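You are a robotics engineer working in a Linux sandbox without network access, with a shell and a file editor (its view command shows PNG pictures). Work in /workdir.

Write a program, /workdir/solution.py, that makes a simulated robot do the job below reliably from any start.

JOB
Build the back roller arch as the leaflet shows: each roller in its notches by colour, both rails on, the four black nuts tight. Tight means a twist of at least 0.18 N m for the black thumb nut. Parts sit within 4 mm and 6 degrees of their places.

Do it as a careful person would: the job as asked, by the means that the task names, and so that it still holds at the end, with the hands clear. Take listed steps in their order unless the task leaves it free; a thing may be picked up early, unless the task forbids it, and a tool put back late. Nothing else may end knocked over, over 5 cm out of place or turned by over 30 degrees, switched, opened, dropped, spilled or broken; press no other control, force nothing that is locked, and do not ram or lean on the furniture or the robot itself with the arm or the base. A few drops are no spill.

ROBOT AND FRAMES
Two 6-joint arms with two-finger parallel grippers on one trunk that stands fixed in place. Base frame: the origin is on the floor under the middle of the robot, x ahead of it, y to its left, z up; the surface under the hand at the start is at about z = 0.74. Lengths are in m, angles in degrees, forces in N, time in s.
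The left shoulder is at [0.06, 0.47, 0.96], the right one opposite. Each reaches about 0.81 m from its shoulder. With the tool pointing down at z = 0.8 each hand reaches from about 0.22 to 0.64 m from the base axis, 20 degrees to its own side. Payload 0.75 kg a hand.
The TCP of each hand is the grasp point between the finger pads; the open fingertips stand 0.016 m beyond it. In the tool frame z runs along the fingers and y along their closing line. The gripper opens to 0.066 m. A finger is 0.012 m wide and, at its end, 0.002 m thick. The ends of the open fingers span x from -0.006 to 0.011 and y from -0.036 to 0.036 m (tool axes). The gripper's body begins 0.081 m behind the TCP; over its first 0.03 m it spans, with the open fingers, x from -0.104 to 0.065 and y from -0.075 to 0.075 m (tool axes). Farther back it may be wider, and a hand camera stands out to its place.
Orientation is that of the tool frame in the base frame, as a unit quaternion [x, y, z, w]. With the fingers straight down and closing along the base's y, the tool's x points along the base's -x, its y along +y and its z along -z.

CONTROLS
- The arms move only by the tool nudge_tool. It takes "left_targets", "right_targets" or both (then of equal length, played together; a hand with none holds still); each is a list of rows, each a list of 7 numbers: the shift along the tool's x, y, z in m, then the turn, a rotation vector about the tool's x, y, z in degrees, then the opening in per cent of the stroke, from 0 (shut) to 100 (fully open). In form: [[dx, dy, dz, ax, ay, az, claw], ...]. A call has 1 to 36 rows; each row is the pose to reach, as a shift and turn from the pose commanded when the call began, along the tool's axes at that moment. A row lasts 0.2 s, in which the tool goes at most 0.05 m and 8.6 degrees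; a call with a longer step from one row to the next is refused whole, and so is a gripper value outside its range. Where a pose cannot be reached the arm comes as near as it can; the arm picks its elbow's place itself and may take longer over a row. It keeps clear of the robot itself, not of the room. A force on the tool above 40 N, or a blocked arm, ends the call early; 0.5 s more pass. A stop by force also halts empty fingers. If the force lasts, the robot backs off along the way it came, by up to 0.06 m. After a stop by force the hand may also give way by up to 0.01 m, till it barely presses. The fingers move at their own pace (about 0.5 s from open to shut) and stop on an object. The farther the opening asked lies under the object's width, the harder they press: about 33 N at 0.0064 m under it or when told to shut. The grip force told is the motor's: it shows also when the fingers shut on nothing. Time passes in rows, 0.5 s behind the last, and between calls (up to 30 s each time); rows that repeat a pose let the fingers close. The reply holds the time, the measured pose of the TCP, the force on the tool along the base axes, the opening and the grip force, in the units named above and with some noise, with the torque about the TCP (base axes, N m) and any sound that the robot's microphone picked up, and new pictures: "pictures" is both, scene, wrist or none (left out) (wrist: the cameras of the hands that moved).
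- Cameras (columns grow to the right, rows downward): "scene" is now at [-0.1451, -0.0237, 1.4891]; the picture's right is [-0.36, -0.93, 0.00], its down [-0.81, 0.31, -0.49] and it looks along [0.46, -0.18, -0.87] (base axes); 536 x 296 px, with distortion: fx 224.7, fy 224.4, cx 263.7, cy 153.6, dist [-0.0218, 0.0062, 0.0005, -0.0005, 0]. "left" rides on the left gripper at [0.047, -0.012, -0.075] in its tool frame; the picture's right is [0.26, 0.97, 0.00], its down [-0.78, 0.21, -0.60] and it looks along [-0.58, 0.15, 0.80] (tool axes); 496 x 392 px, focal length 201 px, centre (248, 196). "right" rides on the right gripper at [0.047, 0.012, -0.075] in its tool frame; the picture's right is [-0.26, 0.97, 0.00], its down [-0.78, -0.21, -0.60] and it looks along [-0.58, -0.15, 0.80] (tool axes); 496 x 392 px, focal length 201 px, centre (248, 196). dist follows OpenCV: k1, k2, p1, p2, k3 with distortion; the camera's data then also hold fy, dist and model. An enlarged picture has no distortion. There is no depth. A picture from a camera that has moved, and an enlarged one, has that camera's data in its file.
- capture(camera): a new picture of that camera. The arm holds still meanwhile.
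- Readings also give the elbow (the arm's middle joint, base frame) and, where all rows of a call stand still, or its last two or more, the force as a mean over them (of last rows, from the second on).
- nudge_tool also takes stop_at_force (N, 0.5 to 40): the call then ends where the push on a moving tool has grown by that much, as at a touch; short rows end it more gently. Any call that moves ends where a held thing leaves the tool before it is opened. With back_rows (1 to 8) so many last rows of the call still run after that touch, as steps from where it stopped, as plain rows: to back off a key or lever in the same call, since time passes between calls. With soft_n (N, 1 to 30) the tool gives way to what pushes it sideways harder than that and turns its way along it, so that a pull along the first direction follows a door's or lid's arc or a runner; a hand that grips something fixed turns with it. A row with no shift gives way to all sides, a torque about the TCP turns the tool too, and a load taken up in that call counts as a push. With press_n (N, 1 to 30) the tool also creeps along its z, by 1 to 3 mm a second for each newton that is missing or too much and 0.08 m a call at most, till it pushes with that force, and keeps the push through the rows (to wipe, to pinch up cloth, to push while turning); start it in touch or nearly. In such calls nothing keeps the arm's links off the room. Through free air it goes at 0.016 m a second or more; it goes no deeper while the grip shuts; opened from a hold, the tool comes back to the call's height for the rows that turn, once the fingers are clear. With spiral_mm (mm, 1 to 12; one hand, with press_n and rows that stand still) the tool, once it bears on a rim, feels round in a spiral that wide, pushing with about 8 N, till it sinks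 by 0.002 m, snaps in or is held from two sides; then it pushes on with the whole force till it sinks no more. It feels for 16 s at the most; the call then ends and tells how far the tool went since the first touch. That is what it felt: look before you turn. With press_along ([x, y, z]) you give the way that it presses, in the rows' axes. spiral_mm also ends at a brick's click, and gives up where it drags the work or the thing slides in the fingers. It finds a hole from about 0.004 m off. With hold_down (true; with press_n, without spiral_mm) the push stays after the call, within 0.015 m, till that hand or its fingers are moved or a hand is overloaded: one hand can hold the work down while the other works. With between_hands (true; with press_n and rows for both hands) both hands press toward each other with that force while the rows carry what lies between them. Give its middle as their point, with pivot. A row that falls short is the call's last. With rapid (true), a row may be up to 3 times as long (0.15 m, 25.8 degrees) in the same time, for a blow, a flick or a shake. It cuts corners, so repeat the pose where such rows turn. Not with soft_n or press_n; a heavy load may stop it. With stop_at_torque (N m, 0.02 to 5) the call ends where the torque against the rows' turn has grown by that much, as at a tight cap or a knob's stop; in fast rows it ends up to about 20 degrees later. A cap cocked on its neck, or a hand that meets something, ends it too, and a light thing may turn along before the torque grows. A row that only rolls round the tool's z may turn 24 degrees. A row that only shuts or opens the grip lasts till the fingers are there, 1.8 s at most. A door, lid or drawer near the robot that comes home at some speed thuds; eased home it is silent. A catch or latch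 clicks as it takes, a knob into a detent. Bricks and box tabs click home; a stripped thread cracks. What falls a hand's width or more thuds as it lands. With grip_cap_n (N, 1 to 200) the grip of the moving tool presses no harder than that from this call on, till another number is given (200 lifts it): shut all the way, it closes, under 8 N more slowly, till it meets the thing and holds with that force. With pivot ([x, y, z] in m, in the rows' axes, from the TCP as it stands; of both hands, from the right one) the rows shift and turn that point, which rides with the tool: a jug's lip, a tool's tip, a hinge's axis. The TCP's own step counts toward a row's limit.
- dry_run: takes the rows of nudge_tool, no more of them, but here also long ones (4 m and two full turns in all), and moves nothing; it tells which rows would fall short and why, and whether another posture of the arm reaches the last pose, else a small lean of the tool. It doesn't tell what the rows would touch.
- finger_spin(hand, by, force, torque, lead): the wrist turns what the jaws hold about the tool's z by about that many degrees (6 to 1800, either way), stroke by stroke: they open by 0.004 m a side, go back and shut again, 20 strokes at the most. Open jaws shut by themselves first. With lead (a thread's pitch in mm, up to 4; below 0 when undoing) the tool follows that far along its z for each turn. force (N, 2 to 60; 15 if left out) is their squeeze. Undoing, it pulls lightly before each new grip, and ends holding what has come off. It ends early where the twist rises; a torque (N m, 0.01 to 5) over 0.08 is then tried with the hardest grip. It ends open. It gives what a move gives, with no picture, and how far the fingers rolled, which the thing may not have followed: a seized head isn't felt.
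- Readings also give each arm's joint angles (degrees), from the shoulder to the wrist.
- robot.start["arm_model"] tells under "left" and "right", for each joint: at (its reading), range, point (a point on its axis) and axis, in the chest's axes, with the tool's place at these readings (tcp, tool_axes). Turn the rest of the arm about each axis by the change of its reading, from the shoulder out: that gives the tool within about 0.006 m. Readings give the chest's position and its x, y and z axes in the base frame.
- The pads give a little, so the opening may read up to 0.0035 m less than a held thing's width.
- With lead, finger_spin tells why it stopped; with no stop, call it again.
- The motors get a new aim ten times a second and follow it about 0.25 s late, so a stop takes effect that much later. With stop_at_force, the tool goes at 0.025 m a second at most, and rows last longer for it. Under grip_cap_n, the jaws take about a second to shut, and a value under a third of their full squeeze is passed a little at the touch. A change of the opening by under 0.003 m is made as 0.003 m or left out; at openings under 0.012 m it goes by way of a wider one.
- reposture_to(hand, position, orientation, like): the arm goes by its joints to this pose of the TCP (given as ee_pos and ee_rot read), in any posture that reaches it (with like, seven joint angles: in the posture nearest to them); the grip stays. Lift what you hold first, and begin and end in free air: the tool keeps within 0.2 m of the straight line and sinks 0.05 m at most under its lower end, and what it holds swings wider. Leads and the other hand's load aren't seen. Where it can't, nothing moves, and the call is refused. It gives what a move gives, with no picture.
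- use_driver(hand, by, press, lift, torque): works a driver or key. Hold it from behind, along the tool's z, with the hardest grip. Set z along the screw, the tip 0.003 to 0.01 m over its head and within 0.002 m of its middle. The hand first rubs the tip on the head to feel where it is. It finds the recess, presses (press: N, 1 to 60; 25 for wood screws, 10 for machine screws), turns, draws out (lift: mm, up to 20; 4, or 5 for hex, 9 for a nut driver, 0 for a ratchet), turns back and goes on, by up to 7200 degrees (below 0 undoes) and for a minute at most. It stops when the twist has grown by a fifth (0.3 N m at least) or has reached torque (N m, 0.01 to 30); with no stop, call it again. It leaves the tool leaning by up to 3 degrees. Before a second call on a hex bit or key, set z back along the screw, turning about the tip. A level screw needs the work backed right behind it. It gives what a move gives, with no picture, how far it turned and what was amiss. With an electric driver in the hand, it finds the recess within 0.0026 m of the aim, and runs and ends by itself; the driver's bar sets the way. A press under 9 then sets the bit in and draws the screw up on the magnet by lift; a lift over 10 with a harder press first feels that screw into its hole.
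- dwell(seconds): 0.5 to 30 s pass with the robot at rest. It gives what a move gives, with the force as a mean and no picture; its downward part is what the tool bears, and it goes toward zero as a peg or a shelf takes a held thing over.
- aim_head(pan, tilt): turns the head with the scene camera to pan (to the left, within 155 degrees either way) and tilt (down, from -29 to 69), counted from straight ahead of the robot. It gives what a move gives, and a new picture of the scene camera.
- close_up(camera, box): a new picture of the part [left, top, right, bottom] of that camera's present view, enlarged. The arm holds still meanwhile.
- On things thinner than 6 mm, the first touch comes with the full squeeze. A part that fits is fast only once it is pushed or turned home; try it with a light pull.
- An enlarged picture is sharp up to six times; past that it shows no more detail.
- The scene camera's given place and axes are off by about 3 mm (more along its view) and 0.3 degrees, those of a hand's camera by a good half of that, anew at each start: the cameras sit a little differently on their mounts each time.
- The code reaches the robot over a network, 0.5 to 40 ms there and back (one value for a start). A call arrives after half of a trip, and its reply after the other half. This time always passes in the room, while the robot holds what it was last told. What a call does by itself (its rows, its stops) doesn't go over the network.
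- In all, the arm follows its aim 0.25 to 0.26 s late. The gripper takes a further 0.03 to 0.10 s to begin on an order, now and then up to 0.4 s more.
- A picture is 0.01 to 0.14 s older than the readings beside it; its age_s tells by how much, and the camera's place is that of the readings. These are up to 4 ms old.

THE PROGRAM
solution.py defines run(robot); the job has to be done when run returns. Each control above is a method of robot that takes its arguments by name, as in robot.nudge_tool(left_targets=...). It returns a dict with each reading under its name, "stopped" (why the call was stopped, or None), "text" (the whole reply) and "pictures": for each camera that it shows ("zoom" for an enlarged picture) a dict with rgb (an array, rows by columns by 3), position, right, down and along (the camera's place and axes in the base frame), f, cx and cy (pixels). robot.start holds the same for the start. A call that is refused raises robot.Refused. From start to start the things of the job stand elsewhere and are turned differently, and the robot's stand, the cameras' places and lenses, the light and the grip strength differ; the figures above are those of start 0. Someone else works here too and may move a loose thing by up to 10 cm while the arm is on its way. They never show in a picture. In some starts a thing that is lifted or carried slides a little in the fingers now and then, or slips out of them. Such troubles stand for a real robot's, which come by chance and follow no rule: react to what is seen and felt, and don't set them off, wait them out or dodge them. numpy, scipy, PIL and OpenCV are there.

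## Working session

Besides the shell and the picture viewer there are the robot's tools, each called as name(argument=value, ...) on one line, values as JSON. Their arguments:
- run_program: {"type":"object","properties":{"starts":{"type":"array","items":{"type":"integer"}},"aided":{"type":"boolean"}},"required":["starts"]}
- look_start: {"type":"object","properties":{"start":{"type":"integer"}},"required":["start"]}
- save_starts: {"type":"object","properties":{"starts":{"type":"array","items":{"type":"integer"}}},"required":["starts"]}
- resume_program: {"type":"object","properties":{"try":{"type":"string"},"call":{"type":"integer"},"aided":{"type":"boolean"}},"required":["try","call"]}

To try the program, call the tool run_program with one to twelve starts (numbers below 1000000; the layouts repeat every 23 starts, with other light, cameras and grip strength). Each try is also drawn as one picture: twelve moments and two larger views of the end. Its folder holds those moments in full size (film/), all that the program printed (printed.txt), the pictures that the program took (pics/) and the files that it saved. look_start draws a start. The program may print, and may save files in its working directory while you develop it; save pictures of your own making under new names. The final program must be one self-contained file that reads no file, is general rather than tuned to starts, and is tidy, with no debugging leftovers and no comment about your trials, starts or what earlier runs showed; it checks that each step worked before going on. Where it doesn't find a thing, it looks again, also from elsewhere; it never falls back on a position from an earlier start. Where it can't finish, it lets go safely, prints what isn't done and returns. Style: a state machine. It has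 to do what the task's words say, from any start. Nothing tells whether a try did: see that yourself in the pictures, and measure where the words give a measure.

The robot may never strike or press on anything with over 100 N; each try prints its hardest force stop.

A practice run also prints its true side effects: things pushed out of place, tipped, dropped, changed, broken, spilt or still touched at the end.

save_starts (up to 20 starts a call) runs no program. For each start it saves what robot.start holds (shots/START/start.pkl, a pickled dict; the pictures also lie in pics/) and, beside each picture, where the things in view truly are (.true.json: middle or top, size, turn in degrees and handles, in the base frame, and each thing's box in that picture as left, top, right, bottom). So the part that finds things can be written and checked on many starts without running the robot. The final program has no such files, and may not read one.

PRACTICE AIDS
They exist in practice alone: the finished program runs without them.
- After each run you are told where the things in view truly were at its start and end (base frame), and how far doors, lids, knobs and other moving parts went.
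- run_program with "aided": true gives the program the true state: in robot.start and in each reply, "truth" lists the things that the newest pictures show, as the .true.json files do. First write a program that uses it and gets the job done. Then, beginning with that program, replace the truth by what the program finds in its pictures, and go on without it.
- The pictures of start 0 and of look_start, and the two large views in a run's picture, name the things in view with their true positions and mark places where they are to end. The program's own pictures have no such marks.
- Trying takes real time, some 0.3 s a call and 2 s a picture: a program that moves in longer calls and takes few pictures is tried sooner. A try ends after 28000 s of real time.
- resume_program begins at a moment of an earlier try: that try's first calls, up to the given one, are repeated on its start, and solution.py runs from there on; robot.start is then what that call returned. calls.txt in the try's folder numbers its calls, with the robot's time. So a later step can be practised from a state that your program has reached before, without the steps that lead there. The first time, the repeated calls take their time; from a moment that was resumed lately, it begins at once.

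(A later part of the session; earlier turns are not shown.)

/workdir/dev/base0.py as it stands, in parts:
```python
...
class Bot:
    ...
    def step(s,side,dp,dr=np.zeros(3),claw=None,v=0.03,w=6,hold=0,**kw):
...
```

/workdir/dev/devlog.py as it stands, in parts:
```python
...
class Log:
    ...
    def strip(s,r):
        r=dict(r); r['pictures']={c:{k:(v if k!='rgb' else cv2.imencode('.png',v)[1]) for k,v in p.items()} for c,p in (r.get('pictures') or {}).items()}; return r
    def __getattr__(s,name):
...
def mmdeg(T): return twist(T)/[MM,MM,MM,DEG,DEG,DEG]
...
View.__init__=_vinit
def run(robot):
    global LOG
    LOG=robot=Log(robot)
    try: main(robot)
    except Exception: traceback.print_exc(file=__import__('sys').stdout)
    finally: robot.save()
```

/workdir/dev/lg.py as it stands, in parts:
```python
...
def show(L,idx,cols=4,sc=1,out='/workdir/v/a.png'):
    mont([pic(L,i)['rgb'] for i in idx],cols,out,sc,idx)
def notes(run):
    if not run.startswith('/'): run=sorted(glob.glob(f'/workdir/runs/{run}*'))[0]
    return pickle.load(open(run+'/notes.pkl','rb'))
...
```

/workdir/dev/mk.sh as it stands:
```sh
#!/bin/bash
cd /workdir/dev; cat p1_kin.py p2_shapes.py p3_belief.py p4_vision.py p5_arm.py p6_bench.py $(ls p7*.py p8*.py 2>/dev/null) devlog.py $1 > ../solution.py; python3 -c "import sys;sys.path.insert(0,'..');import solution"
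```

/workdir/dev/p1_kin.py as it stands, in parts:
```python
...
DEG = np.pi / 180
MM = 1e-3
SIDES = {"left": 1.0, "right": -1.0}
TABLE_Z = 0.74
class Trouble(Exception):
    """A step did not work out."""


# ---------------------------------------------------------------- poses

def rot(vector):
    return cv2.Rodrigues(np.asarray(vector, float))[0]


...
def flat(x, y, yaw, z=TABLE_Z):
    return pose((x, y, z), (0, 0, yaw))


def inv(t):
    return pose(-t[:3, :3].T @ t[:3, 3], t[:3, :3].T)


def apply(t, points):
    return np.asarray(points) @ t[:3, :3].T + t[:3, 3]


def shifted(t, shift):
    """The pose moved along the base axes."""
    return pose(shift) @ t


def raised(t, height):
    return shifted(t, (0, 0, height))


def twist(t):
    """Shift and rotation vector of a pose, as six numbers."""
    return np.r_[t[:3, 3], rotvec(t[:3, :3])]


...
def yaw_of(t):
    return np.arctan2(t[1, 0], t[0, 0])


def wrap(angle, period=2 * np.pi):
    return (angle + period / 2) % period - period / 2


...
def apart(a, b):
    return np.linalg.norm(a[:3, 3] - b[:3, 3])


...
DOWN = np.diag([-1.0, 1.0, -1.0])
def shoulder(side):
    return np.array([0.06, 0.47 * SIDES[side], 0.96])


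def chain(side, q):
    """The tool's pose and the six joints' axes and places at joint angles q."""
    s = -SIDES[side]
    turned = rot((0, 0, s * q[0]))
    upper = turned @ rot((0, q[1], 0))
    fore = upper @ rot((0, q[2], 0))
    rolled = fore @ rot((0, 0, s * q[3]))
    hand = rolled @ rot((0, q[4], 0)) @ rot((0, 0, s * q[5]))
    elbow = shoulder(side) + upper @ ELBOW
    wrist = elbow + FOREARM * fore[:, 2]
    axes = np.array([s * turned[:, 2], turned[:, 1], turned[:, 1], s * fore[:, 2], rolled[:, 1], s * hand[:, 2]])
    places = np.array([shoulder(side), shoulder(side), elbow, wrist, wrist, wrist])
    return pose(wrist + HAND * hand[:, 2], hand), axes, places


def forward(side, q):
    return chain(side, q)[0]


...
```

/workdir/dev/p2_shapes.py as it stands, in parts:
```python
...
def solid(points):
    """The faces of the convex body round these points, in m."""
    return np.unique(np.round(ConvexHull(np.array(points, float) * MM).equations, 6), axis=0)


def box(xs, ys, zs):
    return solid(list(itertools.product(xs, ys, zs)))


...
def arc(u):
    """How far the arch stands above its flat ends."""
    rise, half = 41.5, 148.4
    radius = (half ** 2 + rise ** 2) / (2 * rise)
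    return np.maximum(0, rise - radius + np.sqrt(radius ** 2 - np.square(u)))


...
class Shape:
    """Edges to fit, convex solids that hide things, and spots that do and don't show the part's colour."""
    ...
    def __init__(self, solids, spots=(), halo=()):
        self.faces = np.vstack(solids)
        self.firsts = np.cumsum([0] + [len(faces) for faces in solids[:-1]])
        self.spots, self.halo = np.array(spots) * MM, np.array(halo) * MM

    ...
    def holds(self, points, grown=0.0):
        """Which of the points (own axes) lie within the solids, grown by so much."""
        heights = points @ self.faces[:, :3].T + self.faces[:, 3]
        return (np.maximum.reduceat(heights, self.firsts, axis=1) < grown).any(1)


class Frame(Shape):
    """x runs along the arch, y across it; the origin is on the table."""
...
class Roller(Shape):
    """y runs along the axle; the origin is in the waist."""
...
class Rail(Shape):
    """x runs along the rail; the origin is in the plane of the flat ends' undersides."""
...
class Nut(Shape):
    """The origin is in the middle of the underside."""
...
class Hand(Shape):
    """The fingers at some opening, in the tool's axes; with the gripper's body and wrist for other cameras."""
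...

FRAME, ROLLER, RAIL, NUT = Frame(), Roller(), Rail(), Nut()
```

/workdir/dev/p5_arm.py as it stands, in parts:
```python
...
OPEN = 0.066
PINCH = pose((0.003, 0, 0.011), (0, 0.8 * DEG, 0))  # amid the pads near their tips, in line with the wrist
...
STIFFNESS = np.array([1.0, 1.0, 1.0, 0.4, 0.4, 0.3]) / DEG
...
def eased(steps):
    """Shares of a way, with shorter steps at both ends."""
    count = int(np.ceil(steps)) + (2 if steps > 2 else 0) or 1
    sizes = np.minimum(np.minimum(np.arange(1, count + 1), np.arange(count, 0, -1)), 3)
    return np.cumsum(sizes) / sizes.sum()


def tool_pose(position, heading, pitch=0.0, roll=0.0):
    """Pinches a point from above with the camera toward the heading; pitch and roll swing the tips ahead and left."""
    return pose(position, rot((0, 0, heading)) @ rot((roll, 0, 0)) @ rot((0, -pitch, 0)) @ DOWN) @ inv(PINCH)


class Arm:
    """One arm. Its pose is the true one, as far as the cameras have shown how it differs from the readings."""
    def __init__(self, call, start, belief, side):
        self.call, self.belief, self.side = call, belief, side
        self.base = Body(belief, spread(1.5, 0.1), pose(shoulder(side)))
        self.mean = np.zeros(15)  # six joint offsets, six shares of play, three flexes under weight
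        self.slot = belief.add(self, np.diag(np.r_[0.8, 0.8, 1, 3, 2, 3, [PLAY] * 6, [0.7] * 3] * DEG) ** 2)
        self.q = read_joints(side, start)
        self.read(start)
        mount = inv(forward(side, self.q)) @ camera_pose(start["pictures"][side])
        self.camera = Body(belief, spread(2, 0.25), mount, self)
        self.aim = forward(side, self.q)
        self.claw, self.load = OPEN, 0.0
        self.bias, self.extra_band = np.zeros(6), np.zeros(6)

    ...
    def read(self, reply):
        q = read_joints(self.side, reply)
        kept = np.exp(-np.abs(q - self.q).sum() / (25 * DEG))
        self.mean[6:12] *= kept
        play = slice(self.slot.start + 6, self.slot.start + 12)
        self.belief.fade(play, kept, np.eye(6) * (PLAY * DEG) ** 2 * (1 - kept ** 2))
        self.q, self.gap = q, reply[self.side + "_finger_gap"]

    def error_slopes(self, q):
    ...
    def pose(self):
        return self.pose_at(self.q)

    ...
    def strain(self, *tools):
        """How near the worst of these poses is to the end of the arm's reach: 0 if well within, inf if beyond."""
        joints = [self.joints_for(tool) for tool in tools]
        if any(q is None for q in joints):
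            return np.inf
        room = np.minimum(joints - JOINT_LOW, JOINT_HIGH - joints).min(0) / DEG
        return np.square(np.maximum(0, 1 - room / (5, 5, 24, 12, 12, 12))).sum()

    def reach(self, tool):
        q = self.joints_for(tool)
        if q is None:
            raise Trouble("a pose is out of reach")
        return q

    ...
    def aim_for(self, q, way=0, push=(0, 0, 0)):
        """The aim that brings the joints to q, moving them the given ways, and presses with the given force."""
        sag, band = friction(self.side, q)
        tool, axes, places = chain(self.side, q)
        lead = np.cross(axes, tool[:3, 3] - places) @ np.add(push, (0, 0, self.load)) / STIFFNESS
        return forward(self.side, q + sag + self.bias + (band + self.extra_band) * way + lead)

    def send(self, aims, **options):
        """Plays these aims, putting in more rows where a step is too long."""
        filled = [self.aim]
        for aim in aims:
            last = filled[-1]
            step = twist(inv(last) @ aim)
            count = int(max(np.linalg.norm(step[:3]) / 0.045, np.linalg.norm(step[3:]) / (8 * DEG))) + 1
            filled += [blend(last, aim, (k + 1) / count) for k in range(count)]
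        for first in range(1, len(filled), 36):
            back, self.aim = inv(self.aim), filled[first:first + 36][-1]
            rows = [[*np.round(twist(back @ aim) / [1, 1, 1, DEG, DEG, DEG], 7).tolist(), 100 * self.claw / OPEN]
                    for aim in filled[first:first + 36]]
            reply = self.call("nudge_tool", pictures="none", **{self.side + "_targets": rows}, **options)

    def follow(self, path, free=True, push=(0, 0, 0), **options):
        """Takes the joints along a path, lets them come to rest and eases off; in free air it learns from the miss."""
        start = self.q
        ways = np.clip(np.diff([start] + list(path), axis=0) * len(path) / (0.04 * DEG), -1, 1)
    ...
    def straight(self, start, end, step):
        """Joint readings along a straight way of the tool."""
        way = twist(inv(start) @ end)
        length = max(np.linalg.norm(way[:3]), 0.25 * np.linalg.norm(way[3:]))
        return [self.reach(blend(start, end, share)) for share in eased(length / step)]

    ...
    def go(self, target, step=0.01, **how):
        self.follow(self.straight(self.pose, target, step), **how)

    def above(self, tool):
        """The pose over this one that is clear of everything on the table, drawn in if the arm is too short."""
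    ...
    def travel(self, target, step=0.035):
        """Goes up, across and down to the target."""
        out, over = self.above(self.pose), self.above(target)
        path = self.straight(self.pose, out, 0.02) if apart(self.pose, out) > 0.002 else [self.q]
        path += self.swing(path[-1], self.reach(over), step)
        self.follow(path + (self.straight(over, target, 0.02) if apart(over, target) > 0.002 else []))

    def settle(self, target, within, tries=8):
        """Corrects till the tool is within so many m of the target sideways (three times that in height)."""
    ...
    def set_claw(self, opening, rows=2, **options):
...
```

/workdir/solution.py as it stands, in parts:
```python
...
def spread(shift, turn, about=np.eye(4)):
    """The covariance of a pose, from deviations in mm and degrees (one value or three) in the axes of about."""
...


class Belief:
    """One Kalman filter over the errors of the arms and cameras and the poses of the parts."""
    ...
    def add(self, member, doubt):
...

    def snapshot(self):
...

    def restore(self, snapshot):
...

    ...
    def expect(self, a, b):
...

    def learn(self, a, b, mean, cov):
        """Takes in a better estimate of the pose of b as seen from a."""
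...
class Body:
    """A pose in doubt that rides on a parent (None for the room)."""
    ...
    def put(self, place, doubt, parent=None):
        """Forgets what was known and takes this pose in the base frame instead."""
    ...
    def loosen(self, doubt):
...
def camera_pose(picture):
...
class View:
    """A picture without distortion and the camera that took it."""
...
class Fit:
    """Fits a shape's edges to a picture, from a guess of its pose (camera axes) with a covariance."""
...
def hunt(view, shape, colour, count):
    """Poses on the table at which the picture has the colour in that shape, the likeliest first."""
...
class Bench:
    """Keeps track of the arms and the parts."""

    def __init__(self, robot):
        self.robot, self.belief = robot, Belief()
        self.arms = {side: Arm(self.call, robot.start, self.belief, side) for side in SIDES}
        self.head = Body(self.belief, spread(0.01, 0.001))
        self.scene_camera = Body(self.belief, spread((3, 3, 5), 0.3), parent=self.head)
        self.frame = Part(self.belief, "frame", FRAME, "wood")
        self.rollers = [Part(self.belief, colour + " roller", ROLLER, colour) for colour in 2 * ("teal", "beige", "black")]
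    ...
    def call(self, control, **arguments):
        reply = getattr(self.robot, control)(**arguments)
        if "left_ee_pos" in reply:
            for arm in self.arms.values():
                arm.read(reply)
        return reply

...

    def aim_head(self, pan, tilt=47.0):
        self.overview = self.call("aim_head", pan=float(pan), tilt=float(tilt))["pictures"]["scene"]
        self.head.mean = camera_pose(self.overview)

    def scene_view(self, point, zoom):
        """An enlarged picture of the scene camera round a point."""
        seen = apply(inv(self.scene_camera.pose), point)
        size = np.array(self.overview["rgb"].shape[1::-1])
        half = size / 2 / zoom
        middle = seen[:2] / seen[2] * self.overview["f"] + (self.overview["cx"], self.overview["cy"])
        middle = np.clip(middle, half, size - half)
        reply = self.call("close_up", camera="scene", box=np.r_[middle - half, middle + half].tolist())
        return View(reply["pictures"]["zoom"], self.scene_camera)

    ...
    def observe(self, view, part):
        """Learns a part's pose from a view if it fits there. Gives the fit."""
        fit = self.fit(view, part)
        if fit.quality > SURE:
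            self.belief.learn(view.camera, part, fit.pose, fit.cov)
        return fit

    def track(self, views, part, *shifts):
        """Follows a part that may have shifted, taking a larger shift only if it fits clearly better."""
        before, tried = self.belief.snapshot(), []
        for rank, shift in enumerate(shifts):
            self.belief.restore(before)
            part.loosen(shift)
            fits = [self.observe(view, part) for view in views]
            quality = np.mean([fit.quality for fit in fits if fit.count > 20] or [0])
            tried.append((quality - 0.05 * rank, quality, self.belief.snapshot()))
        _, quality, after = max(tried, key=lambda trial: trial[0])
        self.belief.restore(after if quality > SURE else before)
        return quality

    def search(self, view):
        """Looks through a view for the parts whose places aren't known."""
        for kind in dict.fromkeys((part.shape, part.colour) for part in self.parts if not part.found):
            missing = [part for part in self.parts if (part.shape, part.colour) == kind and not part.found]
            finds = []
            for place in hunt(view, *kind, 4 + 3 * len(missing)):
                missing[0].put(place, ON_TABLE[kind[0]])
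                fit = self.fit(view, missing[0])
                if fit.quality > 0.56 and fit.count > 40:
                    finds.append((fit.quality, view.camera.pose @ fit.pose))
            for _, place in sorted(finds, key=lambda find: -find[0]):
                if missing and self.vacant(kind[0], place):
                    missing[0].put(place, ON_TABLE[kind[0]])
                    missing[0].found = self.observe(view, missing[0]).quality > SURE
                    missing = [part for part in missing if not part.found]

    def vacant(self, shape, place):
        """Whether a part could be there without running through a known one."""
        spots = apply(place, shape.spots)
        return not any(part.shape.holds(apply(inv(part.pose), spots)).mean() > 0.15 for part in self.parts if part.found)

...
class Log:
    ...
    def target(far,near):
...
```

```bash
cd /workdir/dev; mkdir -p old; cp p*.py old/
python3 - <<'E'
import re
s=open('p2_shapes.py').read()
s=s.replace('''    """The faces of the convex body round these points, in m."""
    return np.unique(np.round(ConvexHull(np.array(points, float) * MM).equations, 6), axis=0)
''','''    """The convex body round these points, in m."""
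    return ConvexHull(np.array(points, float) * MM)
''')
s=s.replace('''        self.faces = np.vstack(solids)
        self.firsts = np.cumsum([0] + [len(faces) for faces in solids[:-1]])
''','''        faces = [np.unique(np.round(body.equations, 6), axis=0) for body in solids]
        self.faces, self.firsts = np.vstack(faces), np.cumsum([0] + [len(some) for some in faces[:-1]])
        self.corners = np.vstack([body.points[body.vertices] for body in solids])
''')
s=s.replace('''FRAME, ROLLER, RAIL, NUT = Frame(), Roller(), Rail(), Nut()
''','''FRAME, ROLLER, RAIL, NUT = Frame(), Roller(), Rail(), Nut()
GRIPPER_BODY = Shape([box((-104, 65), (-75, 75), (-111, -81))])
''')
open('p2_shapes.py','w').write(s)

s=open('p1_kin.py').read()
s=s.replace('''    """A step did not work out."""
''','''    """A step did not work out."""


class Stopped(Trouble):
    """A move ended early."""
''')
s=s.replace('''def twist(t):''','''def backed(tool, way):
    return tool @ pose((0, 0, -way))


def turned(t, point, angle):
    """The pose turned about the upright through a point."""
    return pose(point, (0, 0, angle)) @ pose(np.negative(point)) @ t


def twist(t):''',1)
s=s.replace('''    turned = rot((0, 0, s * q[0]))
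    upper = turned @ rot((0, q[1], 0))''','''    swung = rot((0, 0, s * q[0]))
    upper = swung @ rot((0, q[1], 0))''')
s=s.replace("s * turned[:, 2], turned[:, 1], turned[:, 1]","s * swung[:, 2], swung[:, 1], swung[:, 1]")
open('p1_kin.py','w').write(s)

s=open('p5_arm.py').read()
s=s.replace('''            reply = self.call("nudge_tool", pictures="none", **{self.side + "_targets": rows}, **options)
''','''            reply = self.call("nudge_tool", pictures="none", **{self.side + "_targets": rows}, **options)
            if reply["stopped"]:
                self.aim = forward(self.side, self.q)
                raise Stopped(reply["stopped"])
''')
s=s.replace('''        self.q, self.gap = q, reply[self.side + "_finger_gap"]
''','''        self.q, self.gap, self.torque = q, reply[self.side + "_finger_gap"], np.array(reply[self.side + "_torque"])
''')
s=s.replace("self.claw, self.load = OPEN, 0.0","self.claw = OPEN")
s=s.replace("@ np.add(push, (0, 0, self.load)) / STIFFNESS","@ push / STIFFNESS")
s=s.replace('''    def reach(self, tool):''','''    def bearing(self, point):
        """The heading from the shoulder to a point."""
        x, y, _ = point - shoulder(self.side)
        return np.arctan2(y, x)

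    def reach(self, tool):''')
open('p5_arm.py','w').write(s)
E
cat > p6_bench.py <<'E'
# ---------------------------------------------------------------- the bench: parts, seats and cameras

SURE = 0.5
ON_TABLE = {FRAME: spread((4, 4, 0.3), (0.15, 0.1, 2)), RAIL: spread((4, 4, 0.4), (1, 0.1, 2)),
            ROLLER: spread((4, 4, 2.5), (2, 0.3, 6)), NUT: spread((4, 4, 0.3), (0.5, 0.5, 1))}
STILL = spread((0.2, 0.2, 0), (0, 0, 0.05))
NUDGED = {FRAME: spread((4, 4, 0), (0, 0, 1.5)), RAIL: spread((6, 6, 0), (0, 0, 2)),
          ROLLER: spread((5, 5, 2), (2, 0, 6)), NUT: spread((6, 6, 0), 0)}
LEAFLET = ("black", "teal", "beige")  # the pairs of rollers, from the top of the arch outward


class Part(Body):
    def __init__(self, belief, name, shape, colour):
        super().__init__(belief, ON_TABLE[shape])
        self.name, self.shape, self.colour = name, shape, colour
        self.found, self.taken_from = False, None

    @property
    def loose(self):
        return self.found and self.parent is None


class Seat:
    """A place in the frame for one part. The frame's x points to the robot's left and its y toward the robot."""

    def __init__(self, name, shape, colour, u, v, z):
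        self.name, self.shape, self.colour, self.place = name, shape, colour, pose(np.array([u, v, z]) * MM)
        self.part, self.done = None, False


def stages():
    """The seats, grouped in the leaflet's order."""
    rollers = [[Seat(f"{side} {colour} roller", ROLLER, colour, k * u, 0, floor + ROLLER.AXLE)
                for side, k in SIDES.items()] for colour, (u, floor) in zip(LEAFLET, FRAME.NOTCHES)]
    walls = {"far": -FRAME.STUD[1], "near": FRAME.STUD[1]}
    rails = [Seat(f"{wall} rail", RAIL, "brown", 0, v, FRAME.FLAT) for wall, v in walls.items()]
    nuts = [Seat(f"{wall} {side} nut", NUT, "black", k * FRAME.STUD[0], v, FRAME.FLAT + RAIL.THICK)
            for wall, v in walls.items() for side, k in SIDES.items()]
    return rollers + [rails, nuts]


class Bench:
    """Keeps track of the arms and the parts."""

    def __init__(self, robot):
        self.robot, self.belief = robot, Belief()
        self.arms = {side: Arm(self.call, robot.start, self.belief, side) for side in SIDES}
        self.head = Body(self.belief, spread(0.01, 0.001))
        self.scene_camera = Body(self.belief, spread((3, 3, 5), 0.3), parent=self.head)
        self.frame = Part(self.belief, "frame", FRAME, "wood")
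        self.rollers = [Part(self.belief, colour + " roller", ROLLER, colour) for colour in 2 * LEAFLET[::-1]]
        self.rails = [Part(self.belief, "rail", RAIL, "brown") for _ in range(2)]
        self.nuts = [Part(self.belief, "nut", NUT, "black") for _ in range(4)]
        self.parts = [self.frame] + self.rollers + self.rails + self.nuts
        self.stages = stages()
        self.seats = sum(self.stages, [])

    def call(self, control, **arguments):
        reply = getattr(self.robot, control)(**arguments)
        if "left_ee_pos" in reply:
            for arm in self.arms.values():
                arm.read(reply)
        return reply

    def other(self, arm):
        return self.arms["left" if arm.side == "right" else "right"]

    def spares(self, seat):
        """The loose parts that suit a seat."""
        return [part for part in self.parts if part.loose and (part.shape, part.colour) == (seat.shape, seat.colour)]

    def obstacles(self, *ignored):
        return np.vstack([apply(part.pose, part.shape.corners) for part in self.parts
                          if part.found and part not in ignored])

    # pictures

    def aim_head(self, pan, tilt=47.0):
        self.overview = self.call("aim_head", pan=float(pan), tilt=float(tilt))["pictures"]["scene"]
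        self.head.mean = camera_pose(self.overview)

    def close_up(self, name, camera, picture, point, zoom):
        """An enlarged picture round a point, given a whole picture of that camera."""
        seen = apply(inv(camera.pose), point)
        size = np.array(picture["rgb"].shape[1::-1])
        half = size / 2 / zoom
        middle = np.clip(seen[:2] / seen[2] * picture["f"] + (picture["cx"], picture["cy"]), half, size - half)
        return self.call("close_up", camera=name, box=np.r_[middle - half, middle + half].tolist())["pictures"]["zoom"]

    def scene_view(self, point, zoom):
        return View(self.close_up("scene", self.scene_camera, self.overview, point, zoom), self.scene_camera)

    def hand_view(self, arm, point=None, zoom=3):
        """A view from a hand: whole, or enlarged round a point."""
        if point is None:
            picture = self.call("capture", camera=arm.side)["pictures"][arm.side]
        else:
            picture = self.close_up(arm.side, arm.camera, self.robot.start["pictures"][arm.side], point, zoom)
        return View(picture, arm.camera, Hand(arm.gap))

    # fitting

    def fit(self, view, part):
        others = [(other.shape, other.pose) for other in self.parts if other.found and other is not part]
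        others += [(Hand(arm.gap, whole=True), arm.pose) for arm in self.arms.values() if arm.camera is not view.camera]
        return Fit(view, part.shape, part.colour, *self.belief.expect(view.camera, part),
                   [(shape, inv(place) @ part.pose) for shape, place in others])

    def observe(self, view, part):
        """Learns a part's pose from a view if it fits there. Gives the fit."""
        fit = self.fit(view, part)
        if fit.quality > SURE:
            self.belief.learn(view.camera, part, fit.pose, fit.cov)
        return fit

    def track(self, views, part, *shifts):
        """Follows a part that may have shifted, taking a larger shift only if it fits clearly better.

        Gives how well it fits, or nan if it is out of sight.
        """
        before, tried = self.belief.snapshot(), []
        for rank, shift in enumerate(shifts):
            self.belief.restore(before)
            part.loosen(shift)
            fits = [self.observe(view, part) for view in views]
            qualities = [fit.quality for fit in fits if fit.count > 25]
            if qualities:
                tried.append((np.mean(qualities) - 0.05 * rank, np.mean(qualities), self.belief.snapshot()))
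        _, quality, after = max(tried, key=lambda trial: trial[0], default=(0, np.nan, before))
        self.belief.restore(after if quality > SURE else before)
        return quality

    def look(self, *arms):
        """Takes views from these hands and follows the frame in them."""
        views = [self.hand_view(arm) for arm in arms]
        self.track(views, self.frame, STILL, NUDGED[FRAME])
        return views

    # finding

    def search(self, view):
        """Looks through a view for the parts whose places aren't known."""
        for kind in dict.fromkeys((part.shape, part.colour) for part in self.parts if not part.found):
            missing = [part for part in self.parts if (part.shape, part.colour) == kind and not part.found]
            finds = []
            for place in hunt(view, *kind, 4 + 3 * len(missing)):
                missing[0].put(place, ON_TABLE[kind[0]])
                fit = self.fit(view, missing[0])
                if fit.quality > 0.56 and fit.count > 40:
                    finds.append((fit.quality, view.camera.pose @ fit.pose))
            for _, place in sorted(finds, key=lambda find: -find[0]):
                if missing and self.vacant(kind[0], place):
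                    missing[0].put(place, ON_TABLE[kind[0]])
                    missing[0].found = self.observe(view, missing[0]).quality > SURE
                    missing = [part for part in missing if not part.found]

    def vacant(self, shape, place):
        """Whether a part could be there without running through a known one."""
        spots = apply(place, shape.spots)
        return not any(part.shape.holds(apply(inv(part.pose), spots)).mean() > 0.15 for part in self.parts if part.found)

    def review(self, view):
        """Confirms the loose parts in a view, forgets those that are gone and looks for the missing ones."""
        for part in self.parts:
            if part.loose and self.track([view], part, STILL, NUDGED[part.shape]) < 0.42:
                part.found = False
        self.search(view)

    def park(self, arm):
        home = tool_pose((0.24, 0.44 * SIDES[arm.side], 1.05), -0.2 * SIDES[arm.side])
        if apart(arm.pose, home) > 0.05:
            arm.travel(home)

    def look_from_head(self):
        for arm in self.arms.values():
            self.park(arm)
        self.aim_head(0)
        self.review(self.scene_view((0.52, -0.03, TABLE_Z), 2.2))
        middle = self.frame.pose[1, 3] if self.frame.found else 0
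        for side in SIDES.values():
            self.review(self.scene_view((0.52, middle + 0.16 * side, TABLE_Z), 3.3))

    def look_from_above(self, x, y):
        """Looks down at a spot on the table with the nearer hand."""
        arm = self.arms["left" if y > 0 else "right"]
        self.park(self.other(arm))
        spot = np.array([x, y, TABLE_Z + 0.17])
        poses = [tool_pose(spot, arm.bearing(spot), pitch * DEG) for pitch in (25, 35, 45)]
        arm.claw = OPEN
        arm.travel(min(poses, key=arm.strain))
        self.review(self.hand_view(arm))


E
cat > p7_skills.py <<'E'
# ---------------------------------------------------------------- handling

PITCHES = np.arange(0, 41, 5) * DEG
SEATED = spread(0.4, 0.2)


def cheapest(options, what):
    """The rest of the option whose first item, its cost, is the least."""
    best = min(options, key=lambda option: option[0], default=[np.inf])
    if not np.isfinite(best[0]):
        raise Trouble(f"no way to reach the {what}")
    return best[1:]


def effort(arm, *tools):
    """What it costs an arm to work at these poses."""
    return 4 * arm.strain(*tools, *(raised(tool, 0.06) for tool in tools))


def crowding(tool, hand, points):
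    """A cost for the points that would be in the way of the hand."""
    points = apply(inv(tool), points)
    return 0.1 * min(hand.holds(points).sum(), 30) + 5 * GRIPPER_BODY.holds(points).any()


def aligned(tool, held, place, axis):
    """The pose next to this one at which the held part has its origin and one axis as the place has them."""
    has, wanted = (tool @ held.mean)[:3, axis], place[:3, axis]
    tool = pose(turn=np.cross(has, wanted) * np.sign(has @ wanted)) @ tool
    return shifted(tool, place[:3, 3] - (tool @ held.mean)[:3, 3])


class Skill:
    """What the steps share: picking a part up, following it in the fingers and letting it go."""
    WIDTH = OPENING = RELEASE = GRIP_POINT = None

    def __init__(self, bench):
        self.bench, self.frame = bench, bench.frame
        self.arm = self.part = self.seat = None

    @property
    def place(self):
        return self.frame.pose @ self.seat.place

    def sight(self):
        """Makes sure that the part still lies where the hand is heading."""
        views = self.bench.look(self.arm)
        if not self.bench.track(views, self.part, STILL, NUDGED[self.part.shape]) > SURE:
            self.part.found = False
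            raise Trouble(f"the {self.part.name} is not where it was")

    def pick(self, grip):
        """Takes the part with the tool pose that grip gives for the part's pose."""
        arm, part = self.arm, self.part
        self.bench.park(self.bench.other(arm))
        arm.claw = self.OPENING
        arm.travel(raised(grip(part.pose), 0.07))
        self.sight()
        arm.go(raised(grip(part.pose), 0.035))
        self.sight()
        arm.settle(raised(grip(part.pose), 0.035), 1 * MM)
        arm.go(grip(part.pose))
        self.sight()
        arm.settle(grip(part.pose), 1.5 * MM, 3)
        arm.set_claw(0, 4)
        self.check_grip()
        part.taken_from, pads = part.pose, arm.pose @ PINCH
        between = inv(pads) @ part.pose
        between[1, 3] -= apply(between, self.GRIP_POINT)[1]
        part.put(pads @ between, spread((2, 0.25, 2), (1.5, 3, 1.5), inv(between)), arm)

    def check_grip(self):
        if abs(self.arm.gap - self.WIDTH) > 0.003:
            self.lose("is not between the fingers")

    def lose(self, how):
        self.part.put(self.part.pose, ON_TABLE[self.part.shape])
        self.part.found = False
        raise Trouble(f"the {self.part.name} {how}")

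    def follow_held(self, views):
        """Follows the part as it may have slid between the pads."""
        self.check_grip()
        pads = inv(self.part.mean) @ PINCH
        slides = [spread((s, 0.05 * s, s), (0.3 * s, s, 0.3 * s), pads) for s in (0.2, 2.5, 8)]
        return self.bench.track(views, self.part, *slides)

    def lift(self, height):
        self.arm.go(raised(self.arm.pose, height))
        self.watch()

    def watch(self):
        self.follow_held(self.bench.look(self.arm))

    def let_go(self):
        self.arm.go(self.arm.pose, free=False)
        self.arm.set_claw(self.RELEASE, 3)

    def leave_seated(self):
        self.part.put(self.place, SEATED, self.frame)
        self.seat.part = self.part


class FrameShift(Skill):
    """Slides the empty frame by its near wall to where both arms reach its studs well."""
    WIDTH, OPENING, RELEASE = 0.0157, 0.034, 0.024

    def best_place(self):
        bench, now = self.bench, self.frame.pose
        rest = np.array(list(itertools.product((-32, 0, 32), (-62, 62), [0]))) * MM
        things = [(apply(part.pose, rest if part.shape is ROLLER else part.shape.spots),
                   0.010 if part.shape is ROLLER else 0.026) for part in bench.parts[1:] if part.found]
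        points = np.concatenate([some[:, 0] + 1j * some[:, 1] for some, _ in things])
        margins = np.concatenate([np.full(len(some), margin) for some, margin in things])
        steps = np.array(list(itertools.product(np.arange(-0.14, 0.001, 0.004), np.arange(-0.06, 0.061, 0.006),
                                                np.arange(-22, 23, 2) * DEG)))

        def placed(share):
            moved = steps * share + (now[0, 3], now[1, 3], yaw_of(now))
            return moved[:, :1] + 1j * moved[:, 1:2], np.exp(1j * moved[:, 2:])

        def clearance(middle, way):
            local = (points - middle) / way
            return np.hypot(np.maximum(np.abs(local.real) - FRAME.LENGTH * MM, 0),
                            np.maximum(np.abs(local.imag) - FRAME.OUTER * MM, 0))

        least = np.minimum(margins, clearance(*placed(0))[0] - 1e-6)
        free = np.all([(clearance(*placed(share)) >= least).all(1) for share in (0.25, 0.5, 0.75, 1)], axis=0)
        middle, way = placed(1)
        far_studs = middle + way * (np.array([1, -1]) * FRAME.STUD[0] - 1j * FRAME.STUD[1]) * MM
        reaches = np.abs(far_studs - [complex(*shoulder(side)[:2]) for side in SIDES])
        moves = np.linalg.norm(steps * (1, 1, 0.18), axis=1)
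        costs = np.maximum(reaches, 0.57).max(1) + 0.3 * reaches.mean(1) + 0.1 * moves + 0.1 * np.abs(way.real[:, 0])
        best = np.argmin(np.where(free, costs, np.inf))
        if costs[best] < costs[np.argmin(moves)] - 0.008:
            return flat(middle[best, 0].real, middle[best, 0].imag, np.angle(way[best, 0]))
        return None

    def work(self):
        goal, self.part = self.best_place(), self.frame
        if goal is None:
            return
        options = []
        for arm, u, pitch in itertools.product(self.bench.arms.values(), (0, 48, 96), PITCHES):
            point = np.array([u * SIDES[arm.side], FRAME.STUD[1], FRAME.FLAT + arc(u) - 8]) * MM
            grip = tool_pose(point, np.pi * (arm.side == "left"), pitch)
            options.append((effort(arm, self.frame.pose @ grip, goal @ grip) + 2 * pitch + u / 96, arm, point, grip))
        self.arm, self.GRIP_POINT, grip = cheapest(options, "frame")
        self.pick(lambda place: place @ grip)
        try:
            self.arm.go(goal @ inv(self.frame.mean), 0.008, free=False)
            self.follow_held([self.bench.hand_view(self.arm)])
            self.arm.go(goal @ inv(self.frame.mean), 0.004, free=False)
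            self.let_go()
        finally:
            now = self.frame.pose
            self.frame.put(flat(now[0, 3], now[1, 3], yaw_of(now)), ON_TABLE[FRAME])
        self.arm.go(raised(self.arm.pose, 0.05))
        self.sight()


class RollerFit(Skill):
    """Carries a roller by one ball and lowers its axle into a pair of notches."""
    WIDTH, OPENING, RELEASE = 0.0425, 0.053, 0.048

    def ball_grip(self, place, end, pitch, roll=0.0):
        along = end * place[:3, 1]
        return tool_pose(place[:3, 3] - ROLLER.BALL_AT * MM * along, np.arctan2(along[1], along[0]), pitch, roll)

    def plan(self, seats):
        options, hand = [], Hand(self.OPENING)
        for seat, arm, pitch in itertools.product(seats, self.bench.arms.values(), PITCHES[:-1]):
            place, outward = self.frame.pose @ seat.place, np.sign(seat.place[0, 3])
            rolls = [(effort(arm, self.ball_grip(place, -1, pitch, -outward * roll)) + 2 * abs(roll - 15 * DEG), roll)
                     for roll in PITCHES[2:7]]
            cost, roll = min(rolls)
            for part, end in itertools.product(self.bench.spares(seat), (1, -1)):
                grip = self.ball_grip(part.pose, end, pitch)
                cost_here = effort(arm, grip) + 0.1 * crowding(grip, hand, self.bench.obstacles(part))
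                options.append((cost + cost_here + 2 * abs(pitch - 12 * DEG) + 2 * apart(part.pose, place)
                                + 0.3 * (end * part.pose[0, 1] < 0), seat, arm, part, end, pitch, -outward * roll))
        self.seat, self.arm, self.part, self.end, self.pitch, self.roll = cheapest(options, seats[0].name)
        self.GRIP_POINT = np.array([0, -self.end * ROLLER.BALL_AT * MM, 0])

    def over_seat(self, height):
        tool = self.ball_grip(self.place, -1, self.pitch, self.roll)
        return raised(aligned(tool, self.part, self.place, 1), height)

    def axle_misses(self):
        """How far the axle is from its seat in each notch (frame axes)."""
        now = inv(self.place) @ self.part.pose
        ends = np.outer((1, -1), (0, FRAME.STUD[1] * MM, 0))
        return apply(now, ends * np.sign(now[1, 1])) - ends

    def lower(self):
        """Gives whether the axle went down into both notches."""
        for _ in range(3):
            self.arm.go(self.over_seat(0.019), 0.008)
            self.arm.settle(self.over_seat(0.019), 1 * MM, 4)
            self.watch()
            if np.abs(self.axle_misses()[:, :2]).max() < 1.8 * MM:
                break
        self.arm.go(self.over_seat(0.001), 0.005, free=False)
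        self.watch()
        return np.abs(self.axle_misses()).max() < 0.006

    def work(self, seats):
        self.plan(seats)
        arm, part = self.arm, self.part
        self.pick(lambda place: self.ball_grip(place, self.end, self.pitch))
        self.lift(0.06)
        arm.travel(self.over_seat(0.055))
        self.watch()
        if not any(self.lower() for _ in range(4)):
            raise Trouble(f"the {part.name} does not go into its notches")
        self.let_go()
        part.put(self.place, spread(1, (1, 0.1, 1)), self.frame)
        arm.go(backed(arm.pose, 0.03), 0.008, free=False)
        arm.go(raised(arm.pose, 0.02))
        quality = self.bench.track(self.bench.look(arm), part, STILL, spread(7, (7, 0, 7)))
        if not quality > SURE:
            self.lose("is not in its notches")
        if np.abs(self.axle_misses()).max() > 0.004:
            part.put(part.pose, ON_TABLE[ROLLER])
            raise Trouble(f"the {part.name} lies beside its notches")
        self.leave_seated()
        self.seat.done = True


class RailFit(Skill):
    """Holds a rail near one end and threads it on two studs, far end first, while the other hand watches."""
    WIDTH, OPENING, RELEASE = 0.015, 0.036, 0.022
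    GRIP_POINT = np.array([146, 0, arc(146) + 5.5]) * MM
    STUD = (FRAME.STUD_TOP - FRAME.FLAT) * MM

    def lengthwise(self, seat, arm):
        """A seat's pose with its x toward the end that this arm holds."""
        return self.frame.pose @ seat.place @ pose(turn=(0, 0, np.pi * (arm.side == "right")))

    def plan(self, seats):
        ends = [pose(), pose(turn=(0, 0, np.pi))]
        ways = {}
        for seat in seats:
            for part, arm, end, pitch in itertools.product(self.bench.spares(seat), self.bench.arms.values(), ends,
                                                           PITCHES[2:7]):
                grip = tool_pose(self.GRIP_POINT, np.pi, pitch)
                cost = effort(arm, part.pose @ end @ grip, self.lengthwise(seat, arm) @ grip) + 2 * abs(pitch - 20 * DEG)
                cost += (part.pose @ end @ grip)[0, 3]
                ways.setdefault((seat, part), []).append((cost, seat, arm, part, end, grip))
        best = {key: min(some, key=lambda way: way[0]) for key, some in ways.items()}

        def left_over(seat, part):
            return min((way[0] for key, way in best.items() if key[0] is not seat and key[1] is not part), default=0)

        options = [(way[0] + min(left_over(*key), 100) + 0.01 * seats.index(key[0]), *way[1:]) for key, way in best.items()]
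        self.seat, self.arm, self.part, end, self.grip = cheapest(options, "rail")
        self.part.put(self.part.pose @ end, ON_TABLE[RAIL])

    def over_seat(self, far, near):
        """The tool's pose with the rail's two holes so high above their seats."""
        slope = np.arcsin((far - near) / (2 * RAIL.HOLE * MM))
        return self.lengthwise(self.seat, self.arm) @ pose((0, 0, (far + near) / 2), (0, slope, 0)) @ inv(self.part.mean)

    def hole_misses(self):
        """How far the far and the near hole are from their seats."""
        holes = np.outer((-1, 1), (RAIL.HOLE * MM, 0, 0))
        return apply(inv(self.lengthwise(self.seat, self.arm)) @ self.part.pose, holes) - holes

    def far_stud(self):
        return apply(self.lengthwise(self.seat, self.arm), (-RAIL.HOLE * MM, 0, self.STUD))

    def bring_watcher(self):
        self.watcher, along = self.bench.other(self.arm), yaw_of(self.lengthwise(self.seat, self.arm))
        options = []
        for aside, pitch in itertools.product(np.arange(-60, 61, 15) * DEG, PITCHES[5:]):
            tool = backed(tool_pose(self.far_stud(), along + aside, pitch), 0.085)
            options.append((effort(self.watcher, tool) + abs(aside) + 2 * abs(pitch - 30 * DEG), tool))
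        self.watcher.claw = OPEN
        self.watcher.travel(*cheapest(options, "far stud"))

    def watch_both(self, close=False):
        views = [self.bench.hand_view(arm) for arm in (self.arm, self.watcher)]
        if close:
            views.append(self.bench.hand_view(self.watcher, self.far_stud()))
        self.bench.track(views, self.frame, STILL, NUDGED[FRAME])
        self.follow_held(views)

    def line_up(self, hole, far, near):
        """Hovers till that hole is over its stud."""
        for _ in range(5):
            self.arm.go(self.over_seat(far, near), 0.004, free=hole == 0)
            self.watch_both(close=hole == 0)
            if np.linalg.norm(self.hole_misses()[hole, :2]) < 1 * MM:
                break

    def press_on(self, hole, far, near):
        """Lowers the rail and gives whether that hole went over its stud."""
        self.arm.go(self.over_seat(far, near), 0.004, free=False)
        self.watch_both()
        miss = self.hole_misses()[hole]
        return miss[2] < self.STUD - 3 * MM and np.linalg.norm(miss[:2]) < 2.5 * MM

    def thread(self):
        """Gives whether both holes went over their studs."""
        self.arm.go(self.over_seat(0.029, 0.034), 0.005)
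        self.watch_both()
        self.line_up(0, 0.024, 0.030)
        if not self.press_on(0, 0.012, 0.026):
            return False
        for _ in range(3):
            self.line_up(1, 0.009, 0.024)
            if self.press_on(1, 0.006, 0.011):
                return self.press_on(0, 0.002, 0.003)
        return False

    def work(self, seats):
        self.plan(seats)
        arm, part = self.arm, self.part
        self.pick(lambda place: place @ self.grip)
        self.lift(0.03)
        self.swing_round(self.over_seat(0.05, 0.055))
        self.watch()
        self.bring_watcher()
        self.watch_both(close=True)
        if not any(self.thread() for _ in range(5)):
            raise Trouble("the rail does not go over the studs")
        self.let_go()
        part.put(self.lengthwise(self.seat, arm), spread((0.7, 0.7, 0.5), (0.5, 0.1, 0.2)), self.frame)
        arm.go(raised(arm.pose, 0.05))
        views = self.bench.look(arm, self.watcher)
        quality = self.bench.track(views, part, STILL, spread(5, (4, 2, 2)))
        if not quality > SURE or np.abs(self.hole_misses()).max() > 0.004:
            self.lose("does not lie on its wall")
        self.leave_seated()
        self.seat.done = True

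    def swing_round(self, target):
        """Turns the rail where it is clear of the leaflet, then carries it to the target."""
        arm = self.arm
        start, end = (arm.above(tool) for tool in (arm.pose, target))
        nearer = min((start, end), key=lambda tool: tool[0, 3])[:3, 3] - (0.015, 0, 0)
        stops = [start, pose(nearer, start[:3, :3]), pose(nearer, end[:3, :3])]
        arm.follow([q for a, b in zip([arm.pose] + stops, stops) for q in arm.straight(a, b, 0.022)])
        arm.travel(target, 0.025)


class NutFit(Skill):
    """Sets a nut on a stud, runs it down stroke by stroke and tightens it."""
    WIDTH, OPENING, RELEASE = 0.0245, 0.042, 0.035
    GRIP_POINT = np.array([0, 0, 0.010])
    STUD = (FRAME.STUD_TOP - FRAME.FLAT - RAIL.THICK) * MM
    LEAD, TIGHT = 1 * MM, 0.28

    def knob_grip(self, place, heading, pitch):
        return tool_pose(apply(place, self.GRIP_POINT), heading, pitch)

    def headings(self, arm, place, pitch):
        """The range of headings through which an arm can turn a nut at this place, from the highest down."""
        points, middle = self.bench.obstacles(), arm.bearing(place[:3, 3])

        def fine(turn):
            tool = self.knob_grip(place, middle + turn, pitch)
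            return arm.strain(tool) < 0.33 and not GRIPPER_BODY.holds(apply(inv(tool), points)).any()

        ends = [list(itertools.takewhile(fine, way * np.arange(0, 111, 5) * DEG)) for way in (1, -1)]
        return (middle + ends[0][-1], ends[0][-1] - ends[1][-1]) if ends[0] else (middle, 0)

    def best_stroke(self, arm, place):
        """The pitch, first heading and span of the best stroke."""
        strokes = [(pitch, *self.headings(arm, place, pitch)) for pitch in PITCHES]
        return max(strokes, key=lambda stroke: min(stroke[2], 130 * DEG) - 2.5 * stroke[0] - 9 * (stroke[2] == 0))

    def plan(self, seat):
        self.seat, options, hand = seat, [], Hand(self.OPENING)
        for arm, pitch in itertools.product(self.bench.arms.values(), PITCHES):
            first, span = self.headings(arm, self.place, pitch)
            for part in self.bench.spares(seat) if span else []:
                points = self.bench.obstacles(part)
                for aside in np.arange(-90, 91, 15) * DEG:
                    heading = arm.bearing(part.pose[:3, 3]) + aside
                    grip = self.knob_grip(part.pose, heading, pitch)
                    cost = effort(arm, grip) + 2 * pitch + 0.3 * abs(aside) + 1 / span + apart(part.pose, self.place)
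                    if np.isfinite(cost):
                        options.append((cost + crowding(grip, hand, points), arm, part, heading, pitch, first, span))
        self.arm, self.part, self.heading, self.pitch, first, self.span = cheapest(options, seat.name)
        self.span = min(self.span, 120 * DEG)
        self.first = min(first, self.arm.bearing(self.place[:3, 3]) + self.span / 2)

    def over_stud(self, height):
        tool = self.knob_grip(self.place, self.first, self.pitch)
        return raised(aligned(tool, self.part, self.place, 2), self.STUD + height)

    def miss(self):
        return (inv(self.place) @ self.part.pose)[:3, 3]

    def lower(self):
        """Gives whether the nut went over the stud's end."""
        for _ in range(4):
            self.arm.go(self.over_stud(0.003), 0.004)
            self.arm.settle(self.over_stud(0.003), 0.5 * MM, 5)
            self.watch()
            if np.linalg.norm(self.miss()[:2]) < 0.9 * MM:
                break
        self.arm.go(self.over_stud(-0.006), 0.002, free=False)
        self.arm.go(self.arm.pose, free=False, push=(0, 0, -3))
        self.watch()
        return self.miss()[2] < self.STUD - 3 * MM and np.linalg.norm(self.miss()[:2]) < 2 * MM

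    def start(self, seat):
        self.plan(seat)
        self.pick(lambda place: self.knob_grip(place, self.heading, self.pitch))
        self.lift(0.04)
        self.follow_held([self.bench.hand_view(self.arm, apply(self.part.pose, self.GRIP_POINT))])
        self.arm.travel(self.over_stud(0.03))
        self.watch()
        self.arm.go(self.over_stud(0.009))
        self.watch()
        if not any(self.lower() for _ in range(5)):
            raise Trouble("the nut does not go onto the stud")
        grip, height = self.over_stud(self.miss()[2] - self.STUD), self.miss()[2]
        self.part.put(raised(self.place, height), spread((0.2, 0.2, 1), 0.3), self.frame)
        seat.part = self.part
        self.stroke(grip, self.span)
        self.let_go()

    def stroke(self, grip, span):
        """Turns the nut clockwise from this grip. Gives whether the twist rose on the way."""
        rate = (4 if span < 121 * DEG else 7.3) * DEG
        path = [self.arm.reach(turned(grip, self.place[:3, 3], -span * share)) for share in eased(span / rate)]
        try:
            self.arm.follow(path, free=False, push=(0, 0, -1), stop_at_torque=0.15)
        except Stopped as stop:
            if "torque" not in str(stop):
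                raise
            return True
        finally:
            done = abs(wrap(yaw_of(self.arm.pose @ inv(grip)) + span / 2) - span / 2)
            self.part.mean = raised(self.part.mean, -min(self.LEAD * done / (2 * np.pi), max(self.miss()[2], 0)))
        return False

    def regrip(self, heading, pitch):
        """Brings the open fingers round the nut to a new heading and shuts them. Gives the tool's pose."""
        arm = self.arm
        grip = self.knob_grip(self.part.pose, heading, pitch)
        if apart(arm.pose, grip) < 0.03:
            middle = arm.bearing(self.place[:3, 3])
            now = middle + wrap(yaw_of(arm.pose @ pose(turn=DOWN)) - middle)
            lean = np.arccos(np.clip(-(arm.pose @ PINCH)[2, 2], -1, 1))
            shares = eased(np.hypot(heading - now, 2 * (pitch - lean)) / (7.5 * DEG))
            arm.follow([arm.reach(self.knob_grip(self.part.pose, now + (heading - now) * share,
                                                 lean + (pitch - lean) * share)) for share in shares])
        else:
            self.bench.park(self.bench.other(arm))
            arm.claw = self.RELEASE
            arm.travel(raised(grip, 0.03))
            self.bench.look(arm)
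            arm.go(self.knob_grip(self.part.pose, heading, pitch))
        self.bench.track(self.bench.look(arm), self.part, spread((0, 0, 0.4), 0))
        grip = self.knob_grip(self.part.pose, heading, pitch)
        arm.settle(grip, 1 * MM, 4)
        arm.set_claw(0, 3)
        if abs(arm.gap - self.WIDTH) > 0.003:
            self.seat.part = None
            self.lose("is not on its stud")
        return grip

    def twist(self):
        """The clockwise twist that the hand puts on the nut, by the torques about the upright and the tool's axis."""
        return (self.arm.torque[2] - self.arm.torque @ self.arm.pose[:3, 2]) / 2

    def tighten(self, grip, span):
        """Turns on in small steps. Gives whether the twist came to that of a tight nut."""
        seen = []
        for turn in np.arange(5 * DEG, min(span, 70 * DEG), 3.5 * DEG):
            self.arm.go(turned(grip, self.place[:3, 3], -turn), 0.03, free=False, push=(0, 0, -1))
            seen.append(self.twist())
            if len(seen) > 1 and np.mean(seen[-2:]) > self.TIGHT:
                break
        say('tighten', np.round(np.array(seen) * 100).astype(int))
        return max(np.convolve(seen, (0.5, 0.5))) > 0.8 * self.TIGHT

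    def screw(self, seat):
        self.seat, self.part = seat, seat.part
        strokes = [(self.best_stroke(arm, self.place), arm) for arm in self.bench.arms.values()]
        (pitch, first, span), self.arm = max(strokes, key=lambda way: way[0][2] - way[0][0])
        say('stroke', self.arm.side, pitch / DEG, first / DEG, span / DEG)
        if span == 0:
            raise Trouble(f"no way to turn the {seat.name}")
        middle, resists, wasted = self.arm.bearing(self.place[:3, 3]), False, 0
        for _ in range(int(10 * 2 * np.pi / min(span, 120 * DEG))):
            used = min(span, (220 if self.miss()[2] > 1.6 * MM else 120) * DEG)
            grip = self.regrip(np.clip(middle + used / 2, first - span + used, first), pitch)
            if resists and self.miss()[2] < 1.5 * MM:
                seat.done, resists = self.tighten(grip, used), False
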